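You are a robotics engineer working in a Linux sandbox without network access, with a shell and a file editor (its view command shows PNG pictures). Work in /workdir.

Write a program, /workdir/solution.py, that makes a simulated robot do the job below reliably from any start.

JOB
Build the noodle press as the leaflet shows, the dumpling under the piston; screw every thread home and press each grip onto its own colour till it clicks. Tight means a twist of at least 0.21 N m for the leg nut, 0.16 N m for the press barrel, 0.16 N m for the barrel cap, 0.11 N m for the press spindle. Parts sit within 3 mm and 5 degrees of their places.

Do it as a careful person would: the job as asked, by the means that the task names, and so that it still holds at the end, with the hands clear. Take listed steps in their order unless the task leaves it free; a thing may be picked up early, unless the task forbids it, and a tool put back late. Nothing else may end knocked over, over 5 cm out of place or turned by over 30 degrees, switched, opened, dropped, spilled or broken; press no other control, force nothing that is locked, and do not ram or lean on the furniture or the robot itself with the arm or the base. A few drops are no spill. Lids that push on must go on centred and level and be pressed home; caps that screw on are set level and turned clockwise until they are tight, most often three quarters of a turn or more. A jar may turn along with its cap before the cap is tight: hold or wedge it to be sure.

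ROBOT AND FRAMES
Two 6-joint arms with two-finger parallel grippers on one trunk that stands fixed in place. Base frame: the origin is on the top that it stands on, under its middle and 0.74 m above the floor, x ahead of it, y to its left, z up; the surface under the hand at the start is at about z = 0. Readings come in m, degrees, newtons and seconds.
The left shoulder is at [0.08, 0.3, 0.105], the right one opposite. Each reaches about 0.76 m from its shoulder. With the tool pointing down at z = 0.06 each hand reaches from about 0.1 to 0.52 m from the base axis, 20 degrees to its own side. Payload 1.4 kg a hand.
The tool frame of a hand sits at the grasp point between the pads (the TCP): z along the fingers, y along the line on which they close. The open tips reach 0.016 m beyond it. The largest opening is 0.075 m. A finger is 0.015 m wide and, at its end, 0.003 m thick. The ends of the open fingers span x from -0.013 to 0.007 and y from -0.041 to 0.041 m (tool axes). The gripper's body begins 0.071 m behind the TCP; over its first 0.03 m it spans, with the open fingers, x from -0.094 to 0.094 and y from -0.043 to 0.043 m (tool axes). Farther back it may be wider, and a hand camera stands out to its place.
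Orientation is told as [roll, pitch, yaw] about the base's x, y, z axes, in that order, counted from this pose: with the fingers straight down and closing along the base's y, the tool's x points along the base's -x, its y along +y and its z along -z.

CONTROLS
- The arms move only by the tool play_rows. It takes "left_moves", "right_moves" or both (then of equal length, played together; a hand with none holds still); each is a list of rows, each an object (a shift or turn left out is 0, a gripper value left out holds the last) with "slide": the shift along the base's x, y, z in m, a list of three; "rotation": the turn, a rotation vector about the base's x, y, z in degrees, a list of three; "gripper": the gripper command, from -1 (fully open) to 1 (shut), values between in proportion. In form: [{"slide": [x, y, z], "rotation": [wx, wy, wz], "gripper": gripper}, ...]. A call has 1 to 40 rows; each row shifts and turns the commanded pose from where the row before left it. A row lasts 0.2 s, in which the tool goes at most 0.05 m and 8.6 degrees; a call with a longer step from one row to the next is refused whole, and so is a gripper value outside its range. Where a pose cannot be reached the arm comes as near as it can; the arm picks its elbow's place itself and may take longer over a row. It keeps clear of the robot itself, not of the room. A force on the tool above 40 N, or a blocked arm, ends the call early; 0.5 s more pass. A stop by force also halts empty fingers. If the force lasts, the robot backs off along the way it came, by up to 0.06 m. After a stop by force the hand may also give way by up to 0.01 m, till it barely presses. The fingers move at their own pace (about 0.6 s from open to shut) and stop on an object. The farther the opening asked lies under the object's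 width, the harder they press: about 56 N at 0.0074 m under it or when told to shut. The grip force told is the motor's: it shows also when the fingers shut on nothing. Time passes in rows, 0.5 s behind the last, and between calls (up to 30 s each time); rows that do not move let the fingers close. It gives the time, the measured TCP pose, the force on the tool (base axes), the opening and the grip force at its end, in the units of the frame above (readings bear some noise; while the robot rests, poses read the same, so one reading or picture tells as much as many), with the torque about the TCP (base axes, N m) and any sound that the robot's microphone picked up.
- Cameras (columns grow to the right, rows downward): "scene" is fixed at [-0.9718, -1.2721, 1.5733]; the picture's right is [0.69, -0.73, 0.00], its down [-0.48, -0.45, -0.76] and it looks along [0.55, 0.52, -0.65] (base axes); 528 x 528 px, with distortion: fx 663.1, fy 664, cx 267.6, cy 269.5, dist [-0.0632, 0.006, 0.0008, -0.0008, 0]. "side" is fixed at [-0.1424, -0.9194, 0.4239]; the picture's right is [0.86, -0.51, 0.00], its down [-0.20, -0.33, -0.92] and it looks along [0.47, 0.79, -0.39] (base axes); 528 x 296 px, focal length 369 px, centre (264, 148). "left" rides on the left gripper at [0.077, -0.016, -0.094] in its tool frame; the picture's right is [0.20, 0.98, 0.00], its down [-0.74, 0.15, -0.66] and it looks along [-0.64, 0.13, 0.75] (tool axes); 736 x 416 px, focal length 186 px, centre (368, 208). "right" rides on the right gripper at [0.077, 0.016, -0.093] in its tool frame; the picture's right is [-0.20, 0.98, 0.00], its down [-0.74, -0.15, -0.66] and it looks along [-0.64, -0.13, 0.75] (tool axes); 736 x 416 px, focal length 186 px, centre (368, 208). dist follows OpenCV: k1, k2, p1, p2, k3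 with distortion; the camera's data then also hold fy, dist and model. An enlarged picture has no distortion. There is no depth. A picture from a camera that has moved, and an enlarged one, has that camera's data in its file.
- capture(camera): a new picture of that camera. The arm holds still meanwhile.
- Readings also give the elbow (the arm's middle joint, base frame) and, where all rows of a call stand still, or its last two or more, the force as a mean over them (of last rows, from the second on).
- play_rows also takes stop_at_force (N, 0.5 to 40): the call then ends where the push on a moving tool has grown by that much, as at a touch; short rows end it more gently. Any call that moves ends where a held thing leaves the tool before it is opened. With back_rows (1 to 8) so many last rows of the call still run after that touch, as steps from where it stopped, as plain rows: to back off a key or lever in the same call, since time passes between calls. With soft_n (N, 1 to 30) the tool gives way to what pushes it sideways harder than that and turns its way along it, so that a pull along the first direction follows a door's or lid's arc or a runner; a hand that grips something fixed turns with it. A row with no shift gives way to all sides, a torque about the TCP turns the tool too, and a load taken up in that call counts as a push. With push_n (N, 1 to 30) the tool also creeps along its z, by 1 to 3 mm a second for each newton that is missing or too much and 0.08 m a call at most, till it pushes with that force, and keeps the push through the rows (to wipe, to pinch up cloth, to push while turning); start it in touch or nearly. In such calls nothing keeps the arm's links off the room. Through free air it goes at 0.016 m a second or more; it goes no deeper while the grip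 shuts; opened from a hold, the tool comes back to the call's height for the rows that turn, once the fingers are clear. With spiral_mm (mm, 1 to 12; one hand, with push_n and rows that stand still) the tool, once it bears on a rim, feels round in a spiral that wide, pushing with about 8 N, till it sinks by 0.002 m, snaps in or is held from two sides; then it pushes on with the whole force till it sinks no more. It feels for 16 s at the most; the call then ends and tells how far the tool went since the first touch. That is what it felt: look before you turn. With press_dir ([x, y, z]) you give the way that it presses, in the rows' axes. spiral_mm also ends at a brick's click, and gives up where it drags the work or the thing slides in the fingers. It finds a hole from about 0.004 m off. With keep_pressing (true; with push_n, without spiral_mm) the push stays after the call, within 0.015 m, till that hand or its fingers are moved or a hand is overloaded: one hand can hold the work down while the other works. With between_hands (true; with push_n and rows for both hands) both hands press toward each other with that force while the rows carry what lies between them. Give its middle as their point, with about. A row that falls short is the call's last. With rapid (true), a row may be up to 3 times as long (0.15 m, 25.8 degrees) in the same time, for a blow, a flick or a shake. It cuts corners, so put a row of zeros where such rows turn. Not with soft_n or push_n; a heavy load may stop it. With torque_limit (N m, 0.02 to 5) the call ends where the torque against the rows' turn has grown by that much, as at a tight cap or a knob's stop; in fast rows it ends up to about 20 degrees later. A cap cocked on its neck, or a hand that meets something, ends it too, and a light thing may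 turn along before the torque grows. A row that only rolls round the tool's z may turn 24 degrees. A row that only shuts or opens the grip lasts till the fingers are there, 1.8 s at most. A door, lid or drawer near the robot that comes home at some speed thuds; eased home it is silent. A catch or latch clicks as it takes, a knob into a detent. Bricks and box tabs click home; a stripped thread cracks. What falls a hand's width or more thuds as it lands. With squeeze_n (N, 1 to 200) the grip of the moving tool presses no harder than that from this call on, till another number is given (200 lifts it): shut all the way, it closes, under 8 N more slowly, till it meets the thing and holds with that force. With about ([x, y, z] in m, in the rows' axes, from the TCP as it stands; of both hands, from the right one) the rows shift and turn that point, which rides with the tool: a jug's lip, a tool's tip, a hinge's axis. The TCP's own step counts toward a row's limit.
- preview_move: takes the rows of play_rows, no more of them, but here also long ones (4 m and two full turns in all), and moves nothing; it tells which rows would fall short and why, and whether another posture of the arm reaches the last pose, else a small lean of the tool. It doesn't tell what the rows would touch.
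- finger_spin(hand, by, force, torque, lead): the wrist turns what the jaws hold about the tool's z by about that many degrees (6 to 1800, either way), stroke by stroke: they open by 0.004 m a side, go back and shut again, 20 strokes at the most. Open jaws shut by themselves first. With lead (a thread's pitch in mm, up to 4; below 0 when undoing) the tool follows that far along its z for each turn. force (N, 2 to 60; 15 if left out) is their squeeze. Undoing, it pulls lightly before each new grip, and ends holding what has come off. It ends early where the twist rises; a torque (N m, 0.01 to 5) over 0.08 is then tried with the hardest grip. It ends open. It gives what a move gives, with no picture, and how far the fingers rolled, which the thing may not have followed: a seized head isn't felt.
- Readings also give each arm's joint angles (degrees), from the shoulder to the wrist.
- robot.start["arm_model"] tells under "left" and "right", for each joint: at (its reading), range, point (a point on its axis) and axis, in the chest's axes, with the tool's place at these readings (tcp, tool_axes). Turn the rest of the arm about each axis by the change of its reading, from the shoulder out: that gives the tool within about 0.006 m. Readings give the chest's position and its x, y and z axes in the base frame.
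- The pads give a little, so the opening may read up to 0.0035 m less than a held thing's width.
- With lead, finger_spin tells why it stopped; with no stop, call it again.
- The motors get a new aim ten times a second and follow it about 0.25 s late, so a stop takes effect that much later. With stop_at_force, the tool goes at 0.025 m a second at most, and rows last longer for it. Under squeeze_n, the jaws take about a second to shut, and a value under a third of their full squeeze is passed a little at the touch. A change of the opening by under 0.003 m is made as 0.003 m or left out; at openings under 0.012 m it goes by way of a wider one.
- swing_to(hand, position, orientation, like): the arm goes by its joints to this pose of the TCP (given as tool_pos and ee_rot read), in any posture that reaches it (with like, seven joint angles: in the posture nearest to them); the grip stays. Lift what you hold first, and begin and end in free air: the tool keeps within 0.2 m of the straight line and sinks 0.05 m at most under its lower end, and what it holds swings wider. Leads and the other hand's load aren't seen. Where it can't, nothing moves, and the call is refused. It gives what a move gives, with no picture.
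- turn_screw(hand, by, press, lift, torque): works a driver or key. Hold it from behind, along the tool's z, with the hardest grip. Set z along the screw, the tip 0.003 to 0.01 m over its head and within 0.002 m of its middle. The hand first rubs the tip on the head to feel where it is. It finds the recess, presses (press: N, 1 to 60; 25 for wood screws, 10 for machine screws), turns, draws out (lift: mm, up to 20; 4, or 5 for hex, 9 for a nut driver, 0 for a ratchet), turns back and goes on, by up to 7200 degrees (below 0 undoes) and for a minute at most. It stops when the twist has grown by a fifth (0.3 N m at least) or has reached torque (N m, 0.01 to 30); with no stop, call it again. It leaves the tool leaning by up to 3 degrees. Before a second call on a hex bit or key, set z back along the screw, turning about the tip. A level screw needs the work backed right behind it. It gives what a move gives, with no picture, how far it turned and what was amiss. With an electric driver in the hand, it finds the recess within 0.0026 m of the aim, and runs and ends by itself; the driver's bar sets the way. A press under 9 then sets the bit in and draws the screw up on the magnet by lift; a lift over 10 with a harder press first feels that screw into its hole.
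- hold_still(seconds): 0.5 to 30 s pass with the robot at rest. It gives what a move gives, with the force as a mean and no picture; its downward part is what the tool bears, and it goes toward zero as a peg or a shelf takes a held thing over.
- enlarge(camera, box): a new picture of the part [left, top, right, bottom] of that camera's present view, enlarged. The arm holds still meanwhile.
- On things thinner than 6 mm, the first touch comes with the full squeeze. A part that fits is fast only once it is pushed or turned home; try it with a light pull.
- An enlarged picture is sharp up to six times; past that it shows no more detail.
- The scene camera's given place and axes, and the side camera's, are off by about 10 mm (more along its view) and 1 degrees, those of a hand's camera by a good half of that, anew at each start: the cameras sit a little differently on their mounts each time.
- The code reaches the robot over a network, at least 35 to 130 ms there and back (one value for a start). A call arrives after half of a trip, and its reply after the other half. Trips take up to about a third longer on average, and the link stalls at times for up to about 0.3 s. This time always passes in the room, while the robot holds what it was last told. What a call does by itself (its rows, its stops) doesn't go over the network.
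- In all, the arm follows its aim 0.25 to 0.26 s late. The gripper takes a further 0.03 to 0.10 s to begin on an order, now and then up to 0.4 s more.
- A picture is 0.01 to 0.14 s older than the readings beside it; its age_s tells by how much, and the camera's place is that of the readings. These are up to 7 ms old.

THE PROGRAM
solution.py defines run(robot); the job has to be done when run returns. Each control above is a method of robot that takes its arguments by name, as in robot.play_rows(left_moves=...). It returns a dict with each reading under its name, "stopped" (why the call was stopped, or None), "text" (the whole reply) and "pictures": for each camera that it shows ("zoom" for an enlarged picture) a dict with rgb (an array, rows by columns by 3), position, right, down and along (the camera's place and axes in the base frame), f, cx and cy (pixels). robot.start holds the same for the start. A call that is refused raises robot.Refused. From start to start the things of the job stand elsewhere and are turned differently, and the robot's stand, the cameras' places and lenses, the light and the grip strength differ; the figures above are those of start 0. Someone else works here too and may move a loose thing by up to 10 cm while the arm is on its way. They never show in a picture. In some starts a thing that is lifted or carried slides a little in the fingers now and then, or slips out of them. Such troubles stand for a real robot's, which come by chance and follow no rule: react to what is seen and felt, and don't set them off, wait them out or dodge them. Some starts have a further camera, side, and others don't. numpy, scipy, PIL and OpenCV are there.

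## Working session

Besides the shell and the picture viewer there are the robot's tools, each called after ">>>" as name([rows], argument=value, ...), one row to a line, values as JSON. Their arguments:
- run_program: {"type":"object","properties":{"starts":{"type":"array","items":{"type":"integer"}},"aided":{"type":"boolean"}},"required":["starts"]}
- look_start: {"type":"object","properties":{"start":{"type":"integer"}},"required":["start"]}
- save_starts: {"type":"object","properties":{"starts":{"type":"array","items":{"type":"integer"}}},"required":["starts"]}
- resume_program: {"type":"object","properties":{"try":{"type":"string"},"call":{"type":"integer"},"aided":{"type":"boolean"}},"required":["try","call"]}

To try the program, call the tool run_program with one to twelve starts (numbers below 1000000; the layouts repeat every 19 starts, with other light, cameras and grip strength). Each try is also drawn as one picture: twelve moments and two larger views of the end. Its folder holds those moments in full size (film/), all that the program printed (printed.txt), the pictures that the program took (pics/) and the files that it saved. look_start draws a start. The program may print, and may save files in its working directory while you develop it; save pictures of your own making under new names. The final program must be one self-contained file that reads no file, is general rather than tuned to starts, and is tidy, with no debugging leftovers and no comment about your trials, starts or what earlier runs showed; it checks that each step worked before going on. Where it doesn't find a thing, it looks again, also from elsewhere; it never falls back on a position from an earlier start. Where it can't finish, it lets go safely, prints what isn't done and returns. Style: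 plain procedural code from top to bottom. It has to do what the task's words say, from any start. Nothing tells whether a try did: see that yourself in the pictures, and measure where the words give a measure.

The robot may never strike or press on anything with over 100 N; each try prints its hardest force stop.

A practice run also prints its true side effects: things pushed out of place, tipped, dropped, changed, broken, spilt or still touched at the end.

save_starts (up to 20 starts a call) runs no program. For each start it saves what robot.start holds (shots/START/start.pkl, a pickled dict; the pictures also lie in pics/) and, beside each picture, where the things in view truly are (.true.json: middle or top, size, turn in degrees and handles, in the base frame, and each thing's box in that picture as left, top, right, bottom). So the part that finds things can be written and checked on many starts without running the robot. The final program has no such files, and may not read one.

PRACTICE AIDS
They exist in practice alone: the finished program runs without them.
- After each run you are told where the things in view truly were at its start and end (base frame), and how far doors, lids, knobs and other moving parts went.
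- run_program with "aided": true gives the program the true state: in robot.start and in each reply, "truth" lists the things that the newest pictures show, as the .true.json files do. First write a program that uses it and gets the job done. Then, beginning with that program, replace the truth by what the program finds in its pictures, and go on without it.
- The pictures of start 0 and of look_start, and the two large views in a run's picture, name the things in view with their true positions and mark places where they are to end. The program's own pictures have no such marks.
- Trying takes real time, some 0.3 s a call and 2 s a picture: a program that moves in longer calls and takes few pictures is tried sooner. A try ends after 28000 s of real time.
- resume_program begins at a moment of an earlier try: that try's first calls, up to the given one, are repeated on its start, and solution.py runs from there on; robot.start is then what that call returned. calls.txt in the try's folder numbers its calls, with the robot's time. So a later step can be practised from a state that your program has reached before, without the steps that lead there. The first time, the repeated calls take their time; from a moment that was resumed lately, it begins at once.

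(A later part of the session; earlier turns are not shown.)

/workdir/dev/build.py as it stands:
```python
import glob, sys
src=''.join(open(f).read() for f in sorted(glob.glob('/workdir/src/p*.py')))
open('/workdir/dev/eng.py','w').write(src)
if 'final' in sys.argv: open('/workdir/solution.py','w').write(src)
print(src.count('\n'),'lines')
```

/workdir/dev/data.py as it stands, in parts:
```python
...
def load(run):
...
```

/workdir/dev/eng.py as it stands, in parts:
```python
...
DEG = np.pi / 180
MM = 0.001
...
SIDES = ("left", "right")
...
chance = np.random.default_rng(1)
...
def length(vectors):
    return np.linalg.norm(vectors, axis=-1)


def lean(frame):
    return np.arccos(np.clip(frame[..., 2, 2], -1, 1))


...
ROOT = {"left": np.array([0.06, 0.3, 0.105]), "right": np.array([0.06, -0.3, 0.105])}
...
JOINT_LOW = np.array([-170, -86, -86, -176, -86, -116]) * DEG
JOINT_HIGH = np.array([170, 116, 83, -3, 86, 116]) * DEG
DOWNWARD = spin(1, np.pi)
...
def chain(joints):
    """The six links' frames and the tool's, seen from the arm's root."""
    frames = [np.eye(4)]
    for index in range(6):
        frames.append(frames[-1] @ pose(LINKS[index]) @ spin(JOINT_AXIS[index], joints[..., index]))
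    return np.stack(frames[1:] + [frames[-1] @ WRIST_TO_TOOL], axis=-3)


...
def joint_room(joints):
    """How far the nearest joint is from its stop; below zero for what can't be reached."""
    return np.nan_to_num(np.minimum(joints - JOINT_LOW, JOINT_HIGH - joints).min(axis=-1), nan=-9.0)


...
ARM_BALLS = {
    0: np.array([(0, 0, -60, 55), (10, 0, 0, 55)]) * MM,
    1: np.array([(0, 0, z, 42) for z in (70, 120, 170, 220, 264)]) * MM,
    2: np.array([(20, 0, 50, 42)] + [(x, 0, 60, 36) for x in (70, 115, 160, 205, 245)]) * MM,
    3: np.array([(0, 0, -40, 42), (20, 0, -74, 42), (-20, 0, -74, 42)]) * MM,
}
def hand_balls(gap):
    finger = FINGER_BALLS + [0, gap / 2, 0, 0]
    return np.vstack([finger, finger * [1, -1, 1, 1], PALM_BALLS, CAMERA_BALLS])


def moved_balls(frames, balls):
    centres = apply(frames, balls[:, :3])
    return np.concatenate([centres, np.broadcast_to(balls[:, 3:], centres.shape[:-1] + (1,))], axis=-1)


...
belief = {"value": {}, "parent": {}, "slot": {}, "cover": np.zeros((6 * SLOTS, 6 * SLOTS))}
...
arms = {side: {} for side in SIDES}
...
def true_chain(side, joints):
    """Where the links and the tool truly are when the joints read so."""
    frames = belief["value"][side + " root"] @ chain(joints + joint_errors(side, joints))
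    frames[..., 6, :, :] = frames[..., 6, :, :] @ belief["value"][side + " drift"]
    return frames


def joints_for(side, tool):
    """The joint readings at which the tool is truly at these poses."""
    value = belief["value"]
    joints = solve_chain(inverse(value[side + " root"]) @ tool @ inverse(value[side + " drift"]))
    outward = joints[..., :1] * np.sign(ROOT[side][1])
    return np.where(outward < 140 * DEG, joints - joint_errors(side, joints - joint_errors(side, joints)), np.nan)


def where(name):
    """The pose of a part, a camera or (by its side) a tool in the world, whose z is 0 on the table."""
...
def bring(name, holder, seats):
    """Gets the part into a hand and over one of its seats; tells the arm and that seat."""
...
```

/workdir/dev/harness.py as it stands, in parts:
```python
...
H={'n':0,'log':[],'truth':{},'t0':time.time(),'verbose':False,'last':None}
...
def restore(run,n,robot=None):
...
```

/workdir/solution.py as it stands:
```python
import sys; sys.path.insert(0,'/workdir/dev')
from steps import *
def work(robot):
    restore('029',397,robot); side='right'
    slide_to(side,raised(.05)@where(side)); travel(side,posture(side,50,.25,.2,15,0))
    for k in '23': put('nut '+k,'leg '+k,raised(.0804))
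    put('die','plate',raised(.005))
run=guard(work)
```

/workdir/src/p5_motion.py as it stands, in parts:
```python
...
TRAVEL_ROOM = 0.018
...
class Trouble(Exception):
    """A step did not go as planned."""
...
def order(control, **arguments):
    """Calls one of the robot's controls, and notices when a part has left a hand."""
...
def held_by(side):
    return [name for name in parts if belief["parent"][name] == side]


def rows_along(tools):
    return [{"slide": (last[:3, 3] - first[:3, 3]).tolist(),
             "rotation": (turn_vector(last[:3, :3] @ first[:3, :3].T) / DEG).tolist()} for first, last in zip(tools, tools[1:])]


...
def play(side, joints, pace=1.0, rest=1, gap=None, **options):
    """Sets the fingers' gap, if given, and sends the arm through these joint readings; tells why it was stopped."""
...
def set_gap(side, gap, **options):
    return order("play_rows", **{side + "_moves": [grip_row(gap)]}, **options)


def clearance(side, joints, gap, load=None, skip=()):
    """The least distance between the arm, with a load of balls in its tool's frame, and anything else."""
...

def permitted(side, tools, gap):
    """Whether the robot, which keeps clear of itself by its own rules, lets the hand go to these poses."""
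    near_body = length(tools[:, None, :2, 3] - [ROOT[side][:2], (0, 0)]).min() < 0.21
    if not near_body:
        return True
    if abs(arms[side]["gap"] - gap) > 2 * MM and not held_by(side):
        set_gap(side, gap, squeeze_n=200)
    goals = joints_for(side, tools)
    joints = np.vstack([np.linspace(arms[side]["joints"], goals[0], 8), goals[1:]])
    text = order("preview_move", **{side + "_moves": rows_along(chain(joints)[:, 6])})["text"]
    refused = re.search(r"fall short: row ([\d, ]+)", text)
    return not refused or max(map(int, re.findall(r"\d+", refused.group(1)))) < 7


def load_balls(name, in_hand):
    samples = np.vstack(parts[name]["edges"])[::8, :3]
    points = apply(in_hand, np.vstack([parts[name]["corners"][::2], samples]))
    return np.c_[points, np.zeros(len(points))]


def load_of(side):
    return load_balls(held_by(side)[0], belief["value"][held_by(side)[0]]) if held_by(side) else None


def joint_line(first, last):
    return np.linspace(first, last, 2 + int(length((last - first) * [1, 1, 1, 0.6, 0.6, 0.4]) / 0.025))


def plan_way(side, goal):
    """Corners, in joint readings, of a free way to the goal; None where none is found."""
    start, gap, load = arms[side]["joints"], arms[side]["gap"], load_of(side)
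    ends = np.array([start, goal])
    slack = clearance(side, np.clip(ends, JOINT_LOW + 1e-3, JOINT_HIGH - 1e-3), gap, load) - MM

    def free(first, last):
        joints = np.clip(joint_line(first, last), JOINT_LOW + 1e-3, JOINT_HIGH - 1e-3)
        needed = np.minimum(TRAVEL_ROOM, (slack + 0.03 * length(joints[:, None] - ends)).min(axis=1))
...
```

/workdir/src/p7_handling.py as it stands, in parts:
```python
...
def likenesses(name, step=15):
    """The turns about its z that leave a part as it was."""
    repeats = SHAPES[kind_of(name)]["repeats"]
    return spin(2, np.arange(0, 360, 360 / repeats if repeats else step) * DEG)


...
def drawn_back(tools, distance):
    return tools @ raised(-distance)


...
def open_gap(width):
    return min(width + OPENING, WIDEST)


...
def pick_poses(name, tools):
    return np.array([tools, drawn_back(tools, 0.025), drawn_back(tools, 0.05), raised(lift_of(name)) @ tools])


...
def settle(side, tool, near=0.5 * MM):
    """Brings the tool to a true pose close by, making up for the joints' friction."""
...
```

```bash
cd /workdir; cat src/p7_handling.py src/p8_fitting.py src/p9_screwing.py src/pa_job.py
```

```text
# ---------------------------------------------------------------- taking and setting down

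PAD = np.array([0, 0, 9 * MM])
OPENING = 14 * MM
GRASPS = {  # pads' place (x, y) and heights on the part, width, directions, side tilt, dislike
    "dish": [((0, 50), (19,), 2, (0,), -33, 0)],
    "leg": [((0, 0), (52, 60), 14, (0,), 0, 0)],
    "plate": [((0, 0), (18.5, 21), 62, range(0, 120, 15), 0, 0), ((0, 52), (9, 11), 26, (90, 270), 0, 1)],
    "nut": [((0, 0), (10.5, 12), 27, (0,), 0, 0)],
    "die": [((0, 0), (15, 17), 54, (0,), 0, 0)],
    "barrel": [((0, 0), (36, 48, 62), 55, (0,), 0, 0)],
    "dumpling": [((0, 0), (24, 27), 42, (0,), 0, 0)],
    "piston": [((0, 0), (23,), 16, (0,), 0, 0)],
    "cap": [((0, 0), (22, 24), 31, (0,), 0, 0), ((0, 0), (10,), 62, (0,), 0, 0.3)],
    "spindle": [((0, 0), (56,), 16, (0, 180), 0, 0)],
    "red grip": [((0, 0), (17,), 20.4, (0,), 0, 0)],
    "green grip": [((0, 0), (17,), 20.4, (0,), 0, 0)],
}


def grasps_of(entries, liked_tilt=0):
    """The tool's poses in the part's frame, the widths between the pads, and how little each is liked."""
    tools, widths, dislikes = [], [], []
    tilts = np.arange(-30, 70, 7.5) + liked_tilt
    for place, heights, width, yaws, side_tilt, dislike in entries:
        for rank, height in enumerate(heights):
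            for yaw in yaws:
                tools.append(pose(np.array([*place, height]) * MM) @ spin(2, yaw * DEG) @ spin(0, side_tilt * DEG)
                             @ spin(1, -tilts * DEG) @ DOWNWARD @ pose(-PAD))
                widths.append(np.full(len(tilts), width * MM))
                dislikes.append(dislike + 0.3 * rank + np.abs(tilts - liked_tilt) / 60)
    return np.concatenate(tools), np.concatenate(widths), np.concatenate(dislikes)


def likenesses(name, step=15):
    """The turns about its z that leave a part as it was."""
    repeats = SHAPES[kind_of(name)]["repeats"]
    return spin(2, np.arange(0, 360, 360 / repeats if repeats else step) * DEG)


def strain(side, tools):
    """How awkward tool poses are for an arm; infinite where it can't take them."""
    joints = joints_for(side, tools)
    room, reach = joint_room(joints), length(tools[..., :2, 3] - ROOT[side][:2])
    cost = np.exp(-np.maximum(room, 0) / (8 * DEG)) + 0.25 * joints[..., 5] ** 2 + 0.8 * joints[..., 4] ** 2
    return np.where(room > 1.5 * DEG, cost + (np.maximum(reach - 0.35, 0) / 0.12) ** 2, np.inf)


def drawn_back(tools, distance):
    return tools @ raised(-distance)


def back_off_distance(name, grasp):
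    """How far the open hand has to go back along its fingers to be clear of the part."""
    return np.clip(0.028 - apply(inverse(grasp), parts[name]["corners"])[:, 2].min(), 0.035, 0.07)


def path_cost(side, tools):
    """The strain of the worst of the poses along the first axis."""
    return strain(side, tools).max(axis=0)


def open_gap(width):
    return min(width + OPENING, WIDEST)


def lift_of(name):
    return 0.04 if belief["parent"][name] else 0.025


def pick_poses(name, tools):
    return np.array([tools, drawn_back(tools, 0.025), drawn_back(tools, 0.05), raised(lift_of(name)) @ tools])


def place_poses(tools, frames, rise, sweep):
    """The tool where it sets a part down, as it then draws back or turns the part, and where it came from."""
    after = [frames @ spin(2, -share * sweep) @ inverse(frames) @ tools if sweep else drawn_back(tools, 0.04 * share)
             for share in (0.5, 1)]
    return np.array([tools, *after, raised(rise) @ tools])


def crowding(side, paths, gap, skip=()):
    """What each path (the poses along the first axis) costs for lack of room; infinite where the arm would touch."""
    room = clearance(side, joints_for(side, paths), gap, skip=skip)
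    return np.where(room.min(axis=0) > 0.7 * MM, np.exp(-room.min(axis=0) / (1.5 * MM)) + np.exp(-room[-1] / (8 * MM)), np.inf)


def plan_move(name, goals, rise, sweep=0.0, sides=SIDES):
    """The cheapest arm and grasp, as a tool pose in the part's frame, that takes the part to one of the goals."""
    grasps, widths, dislikes = grasps_of(GRASPS[kind_of(name)], 60 if "grip" in name else 0)
    turned_grasps = likenesses(name)[None] @ grasps[:, None]
    picks = pick_poses(name, where(name) @ turned_grasps)
    places = place_poses(goals[None] @ grasps[:, None], goals[None], rise, sweep)
    best = {"cost": np.inf}
    for side in sides:
        pick_costs, place_costs = 0.5 * path_cost(side, picks), path_cost(side, places)
        bounds = pick_costs.min(axis=1) + place_costs.min(axis=1) + dislikes
        for number in np.argsort(bounds):
            if not bounds[number] < best["cost"] - 0.3:
                break
            gap, ways = open_gap(widths[number]), np.argsort(place_costs[number])[:12]
            pick_costs[number] += crowding(side, picks[:3, number], gap)
            if pick_costs[number].min() == np.inf:
                continue
            place_cost = (place_costs[number, ways] + crowding(side, places[:, number, ways], gap, [name])).min()
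            costs = pick_costs[number] + place_cost + dislikes[number]
            for way in np.argsort(costs):
                if costs[way] < best["cost"] and permitted(side, picks[2::-1, number, way], gap + 4 * MM):
                    best = {"side": side, "grasp": turned_grasps[number, way], "width": widths[number],
                            "cost": costs[way], "placing": place_cost + dislikes[number]}
    return best if best["cost"] < np.inf else None


def settle(side, tool, near=0.5 * MM):
    """Brings the tool to a true pose close by, making up for the joints' friction."""
    for _ in range(3):
        miss = twist_of(inverse(where(side)) @ tool)
        if length(miss[:3]) < near and length(miss[3:]) < near / 0.08:
            return
        play(side, joints_for(side, tool), 0.5, rest=0)


def inspect(side, *names, around=None):
    """Fits the named parts, and others that show, in a close-up; tells how well the named ones matched."""
    picture = close_up(side, np.vstack([corners_of(name) for name in names]) if around is None else around, 1.5)
    matches = track_all(picture, names) if picture else {}
    return [matches.get(name) or 0.0 for name in names]


def grip_part(side, name, plan):
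    set_gap(side, 0, squeeze_n=3.5 if name == "dumpling" else 200)
    if abs(arms[side]["gap"] - plan["width"] + 1.5 * MM) > 4 * MM:
        doubt(name, spread(3, 1, 1, 3))
        raise Trouble("the fingers did not close on it")
    doubt(name, np.array([0.5 * MM, 2 * MM, 0.5 * MM, 1.5 * DEG, 1 * DEG, 2 * DEG]), plan["grasp"][:3, :3])
    attach(name, side)
    arms[side]["held width"] = arms[side]["gap"]


def approach(name, plan):
    """Brings the open hand before the part and makes sure that the part is still there."""
    side, grasp = plan["side"], plan["grasp"]
    back = back_off_distance(name, grasp)
    park(OTHER[side])
    set_gap(side, open_gap(plan["width"]), squeeze_n=200)
    while back > 0.02 and strain(side, drawn_back(where(name) @ grasp, back)) == np.inf:
        back -= 0.005
    if not travel(side, joints_for(side, drawn_back(where(name) @ grasp, back))):
        raise Trouble("the way to it is blocked")
    look_round(side, LOOSE_PARTS)
    if name in parts and inspect(side, name)[0] < 0.4:
        lose(name)
    if name not in parts or length(miss_of(side, drawn_back(where(name) @ grasp, back))[:3]) > 0.02:
        raise Trouble("it is no longer where it was")
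    settle(side, drawn_back(where(name) @ grasp, back), 1.5 * MM)


def take(name, plan):
    """Picks the part up as planned."""
    side, grasp, lift = plan["side"], plan["grasp"], lift_of(name)
    approach(name, plan)
    if slide_to(side, drawn_back(where(name) @ grasp, 0.008), 0.4):
        raise Trouble("the hand met something")
    inspect(side, name)
    slide_to(side, where(name) @ grasp, 0.3)
    settle(side, where(name) @ grasp, 0.8 * MM)
    grip_part(side, name, plan)
    inspect(side, name)
    slide_to(side, raised(lift) @ where(side), 0.3)
    doubt(name, spread(0.3, 0.3, 0.7, 0.7))
    inspect(side, name)


def hover(side, name, goals, rise, sweep=0.0):
    """Carries the held part to that height over the best of the goals and tells which."""
    places = place_poses(tool_for(name, goals), goals, rise, sweep)
    costs = path_cost(side, places)
    ways = np.argsort(costs)[:12]
    room = clearance(side, joints_for(side, places[:, ways]), arms[side]["gap"] + 0.006).min(axis=0)
    costs = np.where(room > -1.5 * MM, costs[ways] + np.exp(-room / (1.5 * MM)), np.inf)
    if costs.min() == np.inf or not travel(side, joints_for(side, places[-1, ways[costs.argmin()]])):
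        raise Trouble("its place can't be reached with this grasp")
    doubt(name, spread(0.2, 0.2, 0.5, 0.5))
    return ways[costs.argmin()]


def tool_for(name, frame):
    """The tool's pose that puts the held part at this one."""
    return frame @ inverse(belief["value"][name])


def miss_of(name, frame):
    """What the part lacks of being at this pose, along and about the pose's axes."""
    return twist_of(inverse(frame) @ where(name))


def let_go(side, name, holder):
    """Opens the hand and draws it back; the part stays with the holder, or on the table."""
    back = back_off_distance(name, inverse(belief["value"][name]))
    attach(name, holder)
    set_gap(side, min(arms[side]["gap"] + 0.012, WIDEST), squeeze_n=200)
    while back > 0.01 and strain(side, drawn_back(where(side), back)) == np.inf:
        back -= 0.005
    slide_to(side, drawn_back(where(side), back), 0.5)


def lower(side, name, frame):
    """Lowers the held part till it is at that pose or sits on something."""
    for _ in range(10):
        above = (where(name) - frame)[2, 3]
        step = min(above + 1.2 * MM, 6 * MM)
        slide_to(side, raised(-step) @ where(side), 0.1, rest=0)
        if above < 4 * MM or above - (where(name) - frame)[2, 3] < 0.3 * step:
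            return


def withdraw(side):
    """Takes a hand back from whatever it is near."""
    if not held_by(side):
        set_gap(side, min(max(arms[side]["gap"], arms[side].get("held width", 0)) + 0.01, WIDEST), squeeze_n=200)
    ways = np.array([raised(0.04) @ where(side), drawn_back(where(side), 0.04), drawn_back(where(side), 0.02)])
    ways = ways[int(not held_by(side)):]
    for tool in ways[strain(side, ways) < np.inf][:1]:
        slide_to(side, tool, 0.3)


def free_places(name, sides):
    """Bare places on the table for the part, those that are handiest for these arms first."""
    cells = np.stack(np.meshgrid(np.arange(0.06, 0.44, 0.02), np.arange(-0.6, 0.6, 0.02), 0), axis=-1).reshape(-1, 3)
    room = np.min([distance_to(model, apply(inverse(where(other)), cells + 0.005 * UP))
                   for other, model in parts.items() if other != name], axis=0)
    room = np.minimum(room, length(cells - where("base")[:3, 3]) - 0.125) - parts[name]["radius"]
    on_mat = (length(cells[:, None] - rig["mat"]) < parts[name]["radius"] + 0.012).sum(axis=1) > 2
    reaches = np.array([length((cells - ROOT[side])[:, :2]) for side in sides])
    costs = np.square(np.maximum(reaches - 0.26, 0.2 - reaches).clip(0) / 0.12).sum(axis=0) + 2 * np.exp(-room / 0.025)
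    costs += chance.uniform(0, 0.3, len(cells))
    usable = np.flatnonzero((room > 0.015) & ~on_mat)
    return cells[usable[np.argsort(costs[usable])]]


def set_down(side, name, frames):
    """Sets the held part down on the table at the best of these poses."""
    frame = frames[hover(side, name, frames, 0.02)]
    inspect(side, name)
    slide_to(side, tool_for(name, raised(5 * MM) @ frame), 0.3, rest=0)
    lower(side, name, frame)
    let_go(side, name, None)
    believe(name, pose((where(name) - frame)[:3, 3] * [1, 1, 0]) @ frame, FIXED)
    doubt(name, spread(2.5, 0.3, 0.3, 3), frame[:3, :3].T)
    inspect(side, name)


# ---------------------------------------------------------------- putting parts in

ENTRIES = {
    # heights over the seat in mm at which the part meets its mouth and at which the hand has taken it far enough,
    # the radius of the fit (below 0 if the part has the hole), and the tilt in degrees with which it is worked in
    "dish": (3.5, 0, 40, 0),
    "leg": (22, 0, 9.9, 15),
    "plate": (25.6, 0, -4.75, 0),
    "nut": (15.6, 7, -4, 12),
    "die": (12, 5, 27, 6),
    "barrel": (7, 3, -31, 6),
    "dumpling": (80, 66, 21, 0),
    "piston": (44, 22, 24, 7),
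    "cap": (10, 6, -28, 6),
    "spindle": (10, 6, 6, 12),
    "red grip": (17, 10, -3.7, 12),
    "green grip": (17, 10, -2.7, 12),
}


def move_part(side, name, frames, pace=0.5):
    """Takes the held part through these poses."""
    frames = np.concatenate([where(name)[None], np.reshape(frames, (-1, 4, 4))])
    fine = np.concatenate([between(a, b, np.linspace(0, 1, 7)[1:]) for a, b in zip(frames, frames[1:])])
    return play(side, joints_for(side, tool_for(name, fine)), pace, rest=0)


def tipped(name, mouth, azimuth, shift, height, share=1.0):
    """The part over its mouth, tipped toward the azimuth, its lowest point that far past the wall and that high."""
    radius, tilt = ENTRIES[kind_of(name)][2:]
    toe = pose([abs(radius) * MM, 0, 0])
    return (mouth @ spin(2, azimuth) @ pose([np.sign(radius) * shift, 0, height]) @ toe @ spin(1, share * tilt * DEG)
            @ inverse(toe) @ spin(2, -azimuth))


def tip_in(side, name, mouth, azimuth):
    """Dips one edge of the part past the rim, slides it against the wall and stands the part up."""
    radius, tilt = ENTRIES[kind_of(name)][2:]
    aside, dip = min(3.5, 0.5 * abs(radius)) * MM, min(2.2, abs(radius) * tilt * DEG) * MM
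    for height in (7 * MM, 4 * MM, 1.5 * MM, -dip):
        move_part(side, name, tipped(name, mouth, azimuth, -aside, height))
    pressed = tipped(name, mouth, azimuth, 6 * MM, -dip)
    move_part(side, name, pressed, 0.08)
    lag = pose((where(name) - pressed)[:3, 3] * [1, 1, 0])
    move_part(side, name, lag @ np.array([tipped(name, mouth, azimuth, 5 * MM, -dip - 2.5 * MM, 0), mouth @ raised(-5 * MM)]), 0.3)


def tipping_ways(side, name, mouth):
    """The azimuths toward which the part can be tipped, the easiest first."""
    azimuths = np.arange(45, 405, 90 if kind_of(name) == "leg" else 30) * DEG
    tools = tool_for(name, np.array([[tipped(name, mouth, one, shift, -2 * MM) for one in azimuths] for shift in (-4 * MM, 6 * MM)]))
    costs = path_cost(side, tools)
    room = clearance(side, joints_for(side, tools[0]), arms[side]["gap"])
    return [azimuths[index] for index in np.argsort(costs) if costs[index] < np.inf and room[index] > -0.5 * MM]


def enter(side, name, holder, seat):
    """Works the held part into the mouth over its seat; tells whether it went in."""
    height, _, _, tilt = ENTRIES[kind_of(name)]
    for attempt in range(10):
        look_at_fit(side, name, holder, seat)
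        mouth = where(holder) @ seat @ raised(height * MM) @ pose([*chance.normal(size=2) * min(attempt, 4) * 0.2 * MM, 0])
        ways = tipping_ways(side, name, mouth) if tilt else []
        if ways:
            tip_in(side, name, mouth, ways[attempt % min(len(ways), 4)])
        else:
            for above in (6, 3.5, 1.5, -4.5):
                move_part(side, name, mouth @ raised(above * MM), 0.5 if above > 0 else 0.05)
        if miss_of(name, mouth)[2] < -3 * MM:
            return True
        move_part(side, name, mouth @ raised(8 * MM), 0.2)
    return False


def look_at_fit(side, name, holder, seat):
    around = np.vstack([corners_of(name), apply(where(holder) @ seat, parts[name]["corners"])])
    return min(inspect(side, holder, name, around=around))


# ---------------------------------------------------------------- screwing

THREADS = {  # pitch in mm, the twist in N m that has to be read for the thread to be surely tight, grasps for turning
    "nut": (1.25, 0.5, [((0, 0), (12,), 27, (0,), 0, 0)]),
    "barrel": (3, 0.42, [((0, 0), (36,), 55, (0,), 0, 0)]),
    "cap": (3, 0.42, [((0, 0), (3,), 62, (0,), 0, 0)]),
    "spindle": (3, 0.3, [((0, 0), (56,), 16.5, (0, 180), tilt, abs(tilt) / 30) for tilt in (-20, -10, 0, 10, 20)]),
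}
STROKE_STEP = 5 * DEG
LIGHT_SQUEEZE = 20


def pitch_of(name):
    """How far the part sinks as it is turned by one radian."""
    return THREADS[kind_of(name)][0] * MM / (2 * np.pi)


def sweeps_of(free):
    """How far clockwise a stroke can go from each step of a full turn, given at which steps the hand is free."""
    sweeps, count = np.zeros(free.shape), free.shape[-1]
    for index in range(2 * count - 1, -1, -1):
        sweeps[..., index % count] = free[..., index % count] * (sweeps[..., (index + 1) % count] + STROKE_STEP)
    return sweeps - STROKE_STEP


def joints_round(side, name, grasps):
    return joints_for(side, where(name) @ spin(2, -np.arange(0, 2 * np.pi, STROKE_STEP)) @ grasps[..., None, :, :])


def free_sweeps(side, name, grasp, gap):
    joints = joints_round(side, name, grasp)
    return sweeps_of((joint_room(joints) > 4 * DEG) & (clearance(side, joints, gap, skip=[name]) > 0))


def plan_stroke(side, name):
    """The grasp, in the part's frame, from which the hand can turn the part farthest."""
    grasps, widths, dislikes = grasps_of(THREADS[kind_of(name)][2])
    starts = slice(1 if parts[name]["repeats"] else None)
    bounds = sweeps_of(joint_room(joints_round(side, name, grasps)) > 4 * DEG)[:, starts].max(axis=1) - 0.3 * dislikes
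    best = {"worth": -np.inf}
    for number in np.argsort(-bounds)[:12]:
        if bounds[number] > best["worth"]:
            sweeps = free_sweeps(side, name, grasps[number], open_gap(widths[number]))[starts]
            plan = {"grasp": spin(2, -sweeps.argmax() * STROKE_STEP) @ grasps[number], "width": widths[number],
                    "sweep": sweeps.max(), "worth": sweeps.max() - 0.3 * dislikes[number]}
            best = max(best, plan, key=lambda one: one["worth"])
    return best


def wind(side, name, angle, pace, **options):
    """Turns the part clockwise along its thread; tells how far it went and why it was stopped, if it was."""
    frame, tool, joints = where(name), where(side), arms[side]["joints"]
    angles = np.linspace(0, angle, 3 + int(abs(angle) / STROKE_STEP))[1:]
    tools = frame @ raised(-angles * pitch_of(name)) @ spin(2, -angles) @ inverse(frame) @ tool
    stopped = play(side, joints_for(side, tools), pace, rest=0, **options)
    rough = (joints - arms[side]["joints"])[[0, 5]].sum()
    done = rough - heading(spin(2, rough) @ where(side) @ inverse(tool))
    if belief["parent"][name] != side:
        belief["value"][name] = belief["value"][name] @ raised(-done * pitch_of(name)) @ spin(2, -done)
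        doubt(name, spread(0.05, 0.3, 0.1, 4))
    return done, stopped


def swing_back(side, name, plan):
    """Opens the hand and takes it round the part to the stroke's start."""
    here = inverse(where(name)) @ where(side)
    angle = heading(plan["grasp"] @ inverse(here)) % (2 * np.pi)
    angle -= 2 * np.pi * (angle > 300 * DEG)
    shares = np.linspace(0, 1, 3 + int(abs(angle) / STROKE_STEP))[1:]
    tools = where(name) @ spin(2, shares * angle) @ between(here, spin(2, -angle) @ plan["grasp"], shares)
    stopped = play(side, joints_for(side, tools), 2.4, rest=0, gap=open_gap(plan["width"]))
    miss = miss_of(side, where(name) @ plan["grasp"])
    if abs(miss[2]) > 1.5 * MM or length(miss[:2]) > 3 * MM:
        settle(side, where(name) @ plan["grasp"], 1.5 * MM)
    return stopped


def tighten(side, name, plan):
    """Turns the seated part on in small steps, with the hardest grip; tells whether the twist was reached."""
    set_gap(side, 0, squeeze_n=200)
    turned_by = 0.0
    while turned_by < min(plan["sweep"], 50 * DEG):
        done, stopped = wind(side, name, 5 * DEG, 0.3)
        turned_by += max(done, 2 * DEG)
        if stopped or arms[side]["twist"] > THREADS[kind_of(name)][1]:
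            return not stopped
    return False


def note_coaxial(name, holder, seat):
    """Takes in that the part is on its seat's axis, at whatever height and turn."""
    here = inverse(where(holder) @ seat) @ where(name)
    constrain(name, holder, seat @ raised(here[2, 3]) @ spin(2, heading(here)), spread(0.3, 100, 0.5, 100))


# ---------------------------------------------------------------- the job

HANDY = 1.7


def goals_of(name, holder, seats):
    """Where the hand has to take the part, from how far above it comes, and how far it then has to turn it."""
    mouth, release = ENTRIES[kind_of(name)][:2]
    sweep = {"nut": 30, "barrel": 60, "cap": 60, "spindle": 90}.get(kind_of(name), 0) * DEG
    return where(holder) @ seats @ raised(release * MM), (mouth - release + 12) * MM, sweep


def plan_from(name, frame, goals):
    """The plan to take the part to the goals, if it lay at this pose."""
    value, parent = belief["value"][name], belief["parent"][name]
    belief["value"][name], belief["parent"][name] = frame, None
    plan = plan_move(name, *goals)
    belief["value"][name], belief["parent"][name] = value, parent
    return plan


def nearest_arm(point):
    return "left" if point[1] > 0 else "right"


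def plan_shift(name, goals, limit):
    """A plan, with its poses, to set the part down where it can be taken on to the goals more handily."""
    places = free_places(name, [nearest_arm(middle_of(name)), nearest_arm(middle_of("base"))])
    rests = resting_poses(name, False)
    for number, place in enumerate(places[:40:2]):
        frame = pose(place) @ rests[chance.integers(len(rests))][1]
        onward = plan_from(name, frame, goals)
        if onward and onward["placing"] < min(limit, HANDY + 0.1 * number):
            frames = frame @ likenesses(name)
            plan = plan_move(name, frames, 0.02)
            if plan:
                return plan, frames
    return None, None


def bring(name, holder, seats):
    """Gets the part into a hand and over one of its seats; tells the arm and that seat."""
    plan = plan_move(name, *goals_of(name, holder, seats))
    if plan is None or plan["placing"] > HANDY:
        shift, frames = plan_shift(name, goals_of(name, holder, seats), plan["placing"] - 0.7 if plan else np.inf)
        if shift:
            take(name, shift)
            set_down(shift["side"], name, frames)
            plan = plan_move(name, *goals_of(name, holder, seats))
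    if plan is None:
        raise Trouble("no grasp was found")
    take(name, plan)
    return plan["side"], seats[hover(plan["side"], name, *goals_of(name, holder, seats))]
```

>>> resume_program(try="029_start0", call=397, aided=true)

```text
start 0: the program ran to its end; ended at 566 s after 265 calls; force stops 0; side effects: none; picture: runs/037_start0/film.png
truly, at the start (base frame, m): press base middle [0.271, -0.11, 0.018], turned -90.0 degrees; noodle dish middle [0.197, 0.315, 0.014], turned 89.0 degrees; press leg middle [0.377, -0.289, 0.054], turned -90.0 degrees; press leg middle [0.377, -0.339, 0.054], turned -90.0 degrees; press leg middle [0.377, -0.389, 0.054], turned -90.0 degrees; press top plate middle [0.161, 0.113, 0.009], turned -107.0 degrees; noodle die middle [0.176, -0.401, 0.008], turned -166.0 degrees; rice dumpling middle [0.484, 0.149, 0.02], turned 95.0 degrees; press piston middle [0.246, -0.279, 0.015], turned -157.0 degrees; leg nut middle [0.416, -0.161, 0.007], turned 70.0 degrees; leg nut middle [0.004, -0.213, 0.007], turned 132.0 degrees; leg nut middle [0.032, -0.11, 0.007], turned -141.0 degrees; press barrel middle [0.343, 0.299, 0.039], turned 100.0 degrees; barrel cap middle [0.2, -0.536, 0.014], turned -172.0 degrees; press spindle middle [0.377, -0.449, 0.046], turned 0.0 degrees; red spindle grip middle [0.272, -0.39, 0.011], turned -85.0 degrees
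truly, at the end (base frame, m): press base middle [0.271, -0.11, 0.018], turned -90.0 degrees; noodle dish middle [0.272, -0.111, 0.028], turned 84.0 degrees; press leg middle [0.232, -0.179, 0.062], turned -31.0 degrees; press leg middle [0.351, -0.109, 0.062], turned -90.0 degrees; press leg middle [0.23, -0.04, 0.062], turned -60.0 degrees; press top plate middle [0.291, -0.11, 0.093], turned -90.0 degrees; noodle die middle [0.176, -0.401, 0.008], turned -166.0 degrees; rice dumpling middle [0.484, 0.149, 0.02], turned 95.0 degrees; press piston middle [0.246, -0.279, 0.015], turned -157.0 degrees; leg nut middle [0.232, -0.179, 0.101], turned 117.0 degrees; leg nut middle [0.004, -0.213, 0.007], turned 132.0 degrees; leg nut middle [0.032, -0.11, 0.007], turned -141.0 degrees; press barrel middle [0.343, 0.299, 0.039], turned 100.0 degrees; barrel cap middle [0.2, -0.536, 0.014], turned -172.0 degrees; press spindle middle [0.378, -0.449, 0.046], turned -1.0 degrees; red spindle grip middle [0.272, -0.39, 0.011], turned -85.0 degrees
Traceback (most recent call last):
  File "/workdir/dev/harness.py", line 56, in run
    try: work(robot)
         ~~~~^^^^^^^
  File "solution.py", line 6, in work
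    for k in '23': put('nut '+k,'leg '+k,raised(.0804))
                   ~~~^^^^^^^^^^^^^^^^^^^^^^^^^^^^^^^^^
  File "/workdir/dev/steps.py", line 79, in put
    side,seat=bring(name,holder,seat0@likenesses('nut' if name=='spindle' else name)); n=H['n']
              ~~~~~^^^^^^^^^^^^^^^^^^^^^^^^^^^^^^^^^^^^^^^^^^^^^^^^^^^^^^^^^^^^^^^^^^
  File "/workdir/dev/eng.py", line 1833, in bring
    raise Trouble("no grasp was found")
eng.Trouble: no grasp was found
== [662] end  sim 536 real 58 (waiting 48)
```

```bash
cd /workdir; cat runs/037_start0/printed.txt | head -30; python - <<'E'
import pickle,collections
L=pickle.load(open('runs/037_start0/log.pkl','rb'))
print(collections.Counter(c for n,c,k,d in L))
c=collections.Counter()
for n,ct,k,d in L:
    if ct=='preview_move': c[d['text'][:330]]+=1
for t,k in c.most_common(12): print(k,t,'\n')
E
```

```text
Traceback (most recent call last):
  File "/workdir/dev/harness.py", line 56, in run
    try: work(robot)
         ~~~~^^^^^^^
  File "solution.py", line 6, in work
    for k in '23': put('nut '+k,'leg '+k,raised(.0804))
                   ~~~^^^^^^^^^^^^^^^^^^^^^^^^^^^^^^^^^
  File "/workdir/dev/steps.py", line 79, in put
    side,seat=bring(name,holder,seat0@likenesses('nut' if name=='spindle' else name)); n=H['n']
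              ~~~~~^^^^^^^^^^^^^^^^^^^^^^^^^^^^^^^^^^^^^^^^^^^^^^^^^^^^^^^^^^^^^^^^^^
  File "/workdir/dev/eng.py", line 1833, in bring
    raise Trouble("no grasp was found")
eng.Trouble: no grasp was found
== [662] end  sim 536 real 58 (waiting 48)
Counter({'preview_move': 262, 'play_rows': 3})
42 right hand would fall short: row 4, 5, 6, 7, 8, 9 (row 4: the arm would meet the robot's body; short by 0.01 m and 4.0 degrees; no clear posture reaches the last pose from here; it does with the tool turned by [-11.0, -10.0, -4.0] degrees about the base axes) 

42 right hand would fall short: row 4, 5, 6, 7, 8, 9 (row 4: the arm would meet the robot's body; short by 0.017 m and 6.0 degrees; no clear posture reaches the last pose from here; it does with the tool turned by [-1.0, -15.0, 0.0] degrees about the base axes) 

42 right hand would fall short: row 4, 5, 6, 7, 8, 9 (row 4: the arm would meet the robot's body; short by 0.031 m and 13.0 degrees; another posture of the arm reaches the last pose) 

21 right hand would fall short: row 7, 8, 9 (row 7: the arm would meet the robot's body; short by 0.004 m and 3.0 degrees; no clear posture reaches the last pose from here; it does with the tool turned by [6.0, -29.0, 0.0] degrees about the base axes) 

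21 right hand would fall short: row 8, 9 (row 8: the arm would meet the robot's body; short by 0.014 m and 0.0 degrees; no clear posture reaches the last pose from here; it does with the tool turned by [3.0, -15.0, 0.0] degrees about the base axes) 

21 right hand would fall short: row 4, 5, 6, 7, 8, 9 (row 4: the arm would meet the robot's body; short by 0.023 m and 10.0 degrees; another posture of the arm reaches the last pose) 

21 right hand would fall short: row 7, 8, 9 (row 7: the arm would meet the robot's body; short by 0.003 m and 2.0 degrees; no clear posture reaches the last pose from here) 

21 right hand would fall short: row 8, 9 (row 8: the arm would meet the robot's body; short by 0.014 m and 0.0 degrees; no clear posture reaches the last pose from here; it does with the tool turned by [6.0, -29.0, 0.0] degrees about the base axes) 

21 right hand would fall short: row 4, 5, 6, 7, 8, 9 (row 4: the arm would meet the robot's body; short by 0.023 m and 10.0 degrees; no clear posture reaches the last pose from here; it does with the tool turned by [3.0, -15.0, 0.0] degrees about the base axes) 

10 every row is in reach 
```

View /workdir/runs/037_start0/film.png

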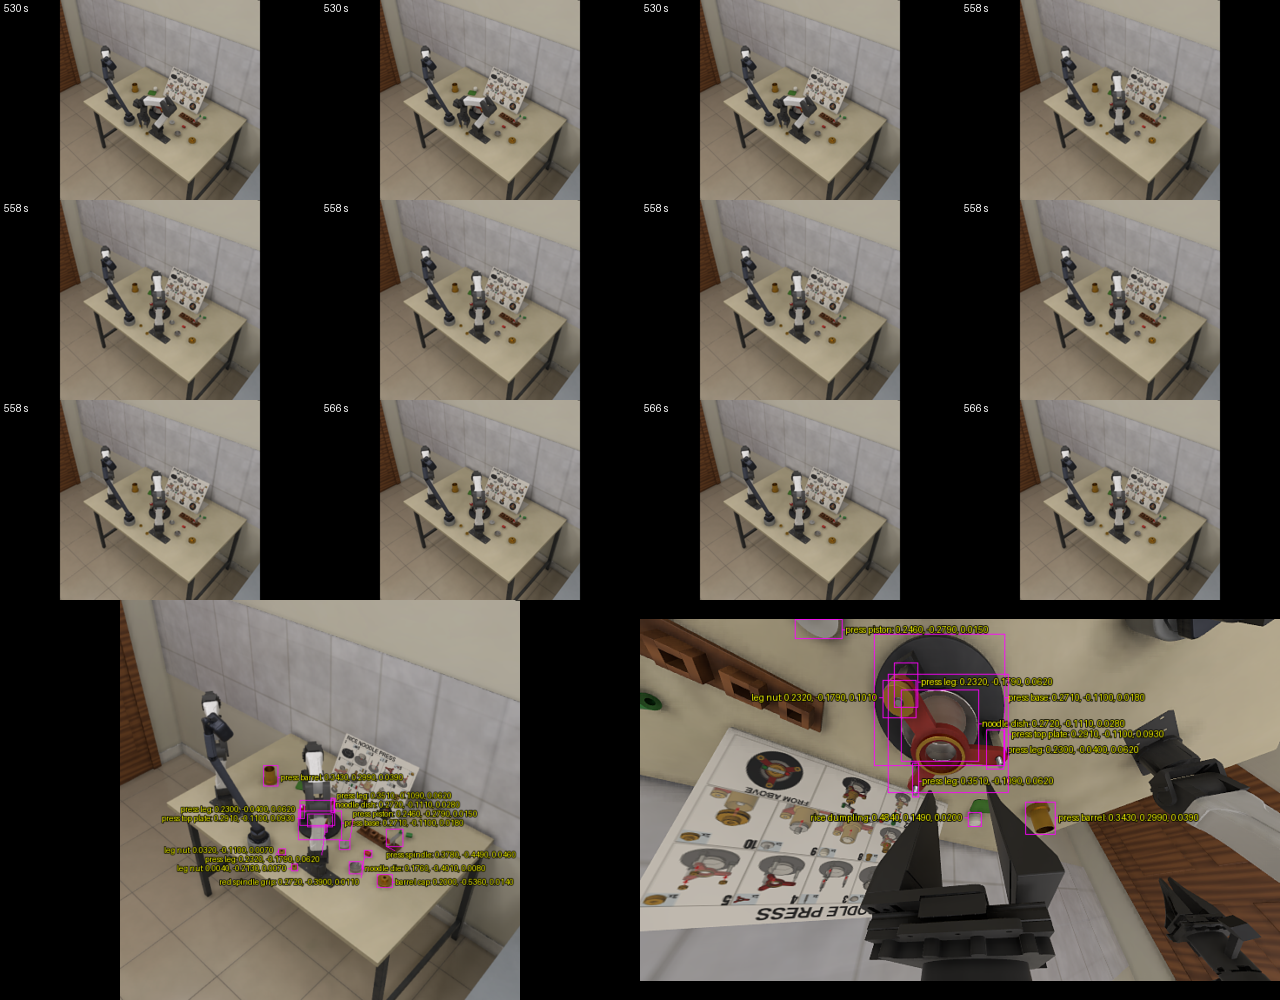

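```bash
cd /workdir; python - <<'E'
import re
p='src/p5_motion.py'; s=open(p).read()
old=s[s.index('def permitted'):s.index('def load_balls')]
new='''def permitted(side, tools, gap):
    """Whether the robot, which keeps clear of itself by its own rules, may let the hand go to these poses."""
    if length(tools[:, None, :2, 3] - [ROOT[side][:2], (0, 0)]).min() > 0.21:
        return True
    if abs(arms[side]["gap"] - gap) > 2 * MM and not held_by(side):
        set_gap(side, gap, squeeze_n=200)
    goals = joints_for(side, tools)
    joints = np.vstack([np.linspace(arms[side]["joints"], goals[0], 8), goals[1:]])
    text = order("preview_move", **{side + "_moves": rows_along(chain(joints)[:, 6])})["text"]
    refused = re.search(r"fall short: row ([\\d, ]+)", text)
    rows = [int(row) for row in re.findall(r"\\d+", refused.group(1))] if refused else [0]
    too_far_to_tell = rows[0] < 7 and abs(joints[0, 0] - joints[-1, 0]) > 25 * DEG
    return rows[-1] < 7 or too_far_to_tell


'''
open(p,'w').write(s.replace(old,new))
p='src/p7_handling.py'; s=open(p).read()
old='''    settle(side, drawn_back(where(name) @ grasp, back), 1.5 * MM)
'''
new='''    if not permitted(side, pick_poses(name, where(name) @ grasp)[2::-1], open_gap(plan["width"])):
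        raise Trouble("the hand would come too near the robot's body")
    settle(side, drawn_back(where(name) @ grasp, back), 1.5 * MM)
'''
open(p,'w').write(s.replace(old,new))
p='dev/steps.py'; s=open(p).read()
s=s.replace('''    side,seat=bring(name,holder,seat0@likenesses('nut' if name=='spindle' else name)); n=H['n']
''','''    for attempt in range(4):
        try: side,seat=bring(name,holder,seat0@likenesses('nut' if name=='spindle' else name)); break
        except Trouble as t:
            print('[%d] Trouble'%H['n'],t)
            if attempt==3 or name not in parts or belief['parent'][name] in SIDES: raise
    n=H['n']
''')
open(p,'w').write(s)
E
python dev/build.py
```

```text
1838 lines
```

>>> resume_program(try="029_start0", call=397, aided=true)

```text
start 0: the program ran to its end; ended at 557 s after 26 calls; force stops 0; side effects: np nut1 is still touched; picture: runs/038_start0/film.png
truly, at the start (base frame, m): press base middle [0.271, -0.11, 0.018], turned -90.0 degrees; noodle dish middle [0.197, 0.315, 0.014], turned 89.0 degrees; press leg middle [0.377, -0.289, 0.054], turned -90.0 degrees; press leg middle [0.377, -0.339, 0.054], turned -90.0 degrees; press leg middle [0.377, -0.389, 0.054], turned -90.0 degrees; press top plate middle [0.161, 0.113, 0.009], turned -107.0 degrees; noodle die middle [0.176, -0.401, 0.008], turned -166.0 degrees; rice dumpling middle [0.484, 0.149, 0.02], turned 95.0 degrees; press piston middle [0.246, -0.279, 0.015], turned -157.0 degrees; leg nut middle [0.416, -0.161, 0.007], turned 70.0 degrees; leg nut middle [0.004, -0.213, 0.007], turned 132.0 degrees; leg nut middle [0.032, -0.11, 0.007], turned -141.0 degrees; press barrel middle [0.343, 0.299, 0.039], turned 100.0 degrees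; barrel cap middle [0.2, -0.536, 0.014], turned -172.0 degrees; press spindle middle [0.377, -0.449, 0.046], turned 0.0 degrees; red spindle grip middle [0.272, -0.39, 0.011], turned -85.0 degrees
truly, at the end (base frame, m): press base middle [0.271, -0.11, 0.018], turned -90.0 degrees; noodle dish middle [0.272, -0.111, 0.028], turned 84.0 degrees; press leg middle [0.232, -0.179, 0.062], turned -31.0 degrees; press leg middle [0.351, -0.109, 0.062], turned -90.0 degrees; press leg middle [0.23, -0.04, 0.062], turned -60.0 degrees; press top plate middle [0.291, -0.11, 0.093], turned -90.0 degrees; noodle die middle [0.176, -0.401, 0.008], turned -166.0 degrees; rice dumpling middle [0.484, 0.149, 0.02], turned 95.0 degrees; press piston middle [0.246, -0.279, 0.015], turned -157.0 degrees; leg nut middle [0.232, -0.179, 0.101], turned 117.0 degrees; leg nut middle [-0.002, -0.207, 0.024], turned 125.0 degrees; leg nut middle [0.032, -0.11, 0.007], turned -141.0 degrees; press barrel middle [0.343, 0.299, 0.039], turned 100.0 degrees; barrel cap middle [0.2, -0.536, 0.014], turned -172.0 degrees; press spindle middle [0.378, -0.449, 0.046], turned -1.0 degrees; red spindle grip middle [0.272, -0.39, 0.011], turned -85.0 degrees
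[403] take nut 2 right cost 2.00 placing 1.46 tilt 23
   [420] right hand out of reach, approached as far as the arm can: row 3 (row 3: the arm would meet the robot's body; short by 0.005 m and 0.0 degrees)
   [422] right hand out of reach, approached as far as the arm can: row 1 (row 1: the arm would meet the robot's body; short by 0.011 m and 2.0 degrees)
   [423] right hand out of reach, approached as far as the arm can: row 1 (row 1: the arm would meet the robot's body; short by 0.018 m and 3.0 degrees)
[423] Trouble its place can't be reached with this grasp
Traceback (most recent call last):
  File "/workdir/dev/harness.py", line 56, in run
    try: work(robot)
         ~~~~^^^^^^^
  File "solution.py", line 6, in work
    for k in '23': put('nut '+k,'leg '+k,raised(.0804))
                   ~~~^^^^^^^^^^^^^^^^^^^^^^^^^^^^^^^^^
  File "/workdir/dev/steps.py", line 80, in put
    try: side,seat=bring(name,holder,seat0@likenesses('nut' if name=='spindle' else name)); break
                   ~~~~~^^^^^^^^^^^^^^^^^^^^^^^^^^^^^^^^^^^^^^^^^^^^^^^^^^^^^^^^^^^^^^^^^^
  File "/workdir/dev/eng.py", line 1838, in bring
    return plan["side"], seats[hover(plan["side"], name, *goals_of(name, holder, seats))]
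                               ~~~~~^^^^^^^^^^^^^^^^^^^^^^^^^^^^^^^^^^^^^^^^^^^^^^^^^^^^
  File "/workdir/dev/eng.py", line 1541, in hover
    raise Trouble("its place can't be reached with this grasp")
eng.Trouble: its place can't be reached with this grasp
== [423] end  sim 557 real 22 (waiting 18)
```

```bash
cd /workdir; python - <<'E'
p='src/p5_motion.py'; s=open(p).read()
old=s[s.index('def permitted'):s.index('def load_balls')]
new='''def refused_rows(side, joints):
    """The steps between these joint readings at which the robot, which keeps clear of itself, would fall short."""
    tools = true_chain(side, joints)[:, 6]
    if length(tools[:, None, :2, 3] - [ROOT[side][:2], (0, 0)]).min() > 0.21:
        return []
    text = order("preview_move", **{side + "_moves": rows_along(chain(joints)[:, 6])})["text"]
    refused = re.search(r"fall short: row ([\\d, ]+)", text)
    return [int(row) for row in re.findall(r"\\d+", refused.group(1))] if refused else []


def permitted(side, tools, gap):
    """Whether the hand may go to these poses, as far as that can be told from where it is."""
    if length(tools[:, None, :2, 3] - [ROOT[side][:2], (0, 0)]).min() > 0.21:
        return True
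    if abs(arms[side]["gap"] - gap) > 2 * MM and not held_by(side):
        set_gap(side, gap, squeeze_n=200)
    goals = joints_for(side, tools)
    rows = refused_rows(side, np.vstack([np.linspace(arms[side]["joints"], goals[0], 8), goals[1:]])) or [0]
    too_far_to_tell = rows[0] < 7 and abs(arms[side]["joints"][0] - goals[0, 0]) > 25 * DEG
    return rows[-1] < 7 or too_far_to_tell


'''
s=s.replace(old,new)
old=s[s.index('def plan_way'):]
new='''def free_ways(side, goal):
    """Ways to the goal that touch nothing known, as their corners in joint readings, the shortest first."""
    start, gap, load = arms[side]["joints"], arms[side]["gap"], load_of(side)
    ends = np.array([start, goal])
    slack = clearance(side, np.clip(ends, JOINT_LOW + 1e-3, JOINT_HIGH - 1e-3), gap, load) - MM

    def free(first, last):
        joints = np.clip(joint_line(first, last), JOINT_LOW + 1e-3, JOINT_HIGH - 1e-3)
        needed = np.minimum(TRAVEL_ROOM, (slack + 0.03 * length(joints[:, None] - ends)).min(axis=1))
        return all((clearance(side, joints[some], gap, load) >= needed[some]).all()
                   for some in (slice(None, None, 5), slice(None)))

    if free(start, goal):
        yield [start, goal]
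    vias = chance.normal(size=(500, 6)) * [0.25, 0.35, 0.35, 0.4, 0.3, 0.3] + [0, -0.3, -0.1, 0, 0, 0]
    vias = vias * chance.uniform(0.2, 1.5, (500, 1)) + start + (goal - start) * chance.uniform(-0.1, 1.1, (500, 1))
    vias = vias[(joint_room(vias) > 4 * DEG) & (clearance(side, vias, gap, load) > TRAVEL_ROOM + 0.005)]
    from_start, to_goal = [], []
    for via in vias[np.argsort(length(vias - start) + length(vias - goal))][:120]:
        leaves, arrives = free(start, via), free(via, goal)
        if leaves and arrives:
            yield [start, via, goal]
        pairs = [(via, late) for late in to_goal[-3:] if leaves] + [(early, via) for early in from_start[-3:] if arrives]
        yield from ([start, early, late, goal] for early, late in pairs if not (leaves and arrives) and free(early, late))
        from_start += [via] * leaves
        to_goal += [via] * arrives


def travel(side, goal):
    """Takes the arm around all known things to these joint readings; tells whether it arrived."""
    for _, corners in zip(range(25), free_ways(side, goal) if joint_room(goal) > 0 else ()):
        legs = list(zip(corners, corners[1:]))
        if not refused_rows(side, np.vstack([corners[0], *[np.linspace(*leg, 13)[1:] for leg in legs]])):
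            stopped = any(play(side, joint_line(*leg)[1:], 0.75 if held_by(side) else 1.0, rest=0) for leg in legs)
            return not stopped and length(arms[side]["joints"] - goal) < 6 * DEG
    return False
'''
s=s.replace(old,new)
open(p,'w').write(s)
p='src/p7_handling.py'; s=open(p).read()
s=s.replace('permitted(side, picks[2::-1, number, way], gap + 4 * MM)','permitted(side, picks[[2, 1, 0, 3], number, way], gap + 4 * MM)')
s=s.replace('pick_poses(name, where(name) @ grasp)[2::-1]','pick_poses(name, where(name) @ grasp)[[2, 1, 0, 3]]')
open(p,'w').write(s)
E
grep -n "plan_way" src/*.py dev/harness.py dev/steps.py; python dev/build.py; cd dev; python - <<'E'
from harness import *
restore('038',423)
s='right'
print(arms[s]['joints']/DEG, where(s)[:3,3]-ROOT[s], lean(where(s)@DOWNWARD)/DEG)
q=arms[s]['joints']; own=true_chain(s,q); hb=moved_balls(own[6],hand_balls(arms[s]['gap']))
for link in (0,1,2):
    b=moved_balls(own[link],ARM_BALLS[link]); d=length(hb[:,None,:3]-b[:,:3])-hb[:,3:]-b[:,3]
    i,j=np.unravel_index(d.argmin(),d.shape); print(link,d.min(),hand_balls(arms[s]['gap'])[i]/MM,j)
E
```

```text
1841 lines
[156.157 -11.117  52.07  -23.907 -13.614  32.475] [-0.072  0.098 -0.068] 21.284055378396317
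0 0.023053244794098406 [ -7.  29. -75.  16.] 1
1 0.018020679757380108 [  85.   16. -108.   20.] 0
2 0.0034699974114258125 [ -44.    0. -165.   36.] 5
```

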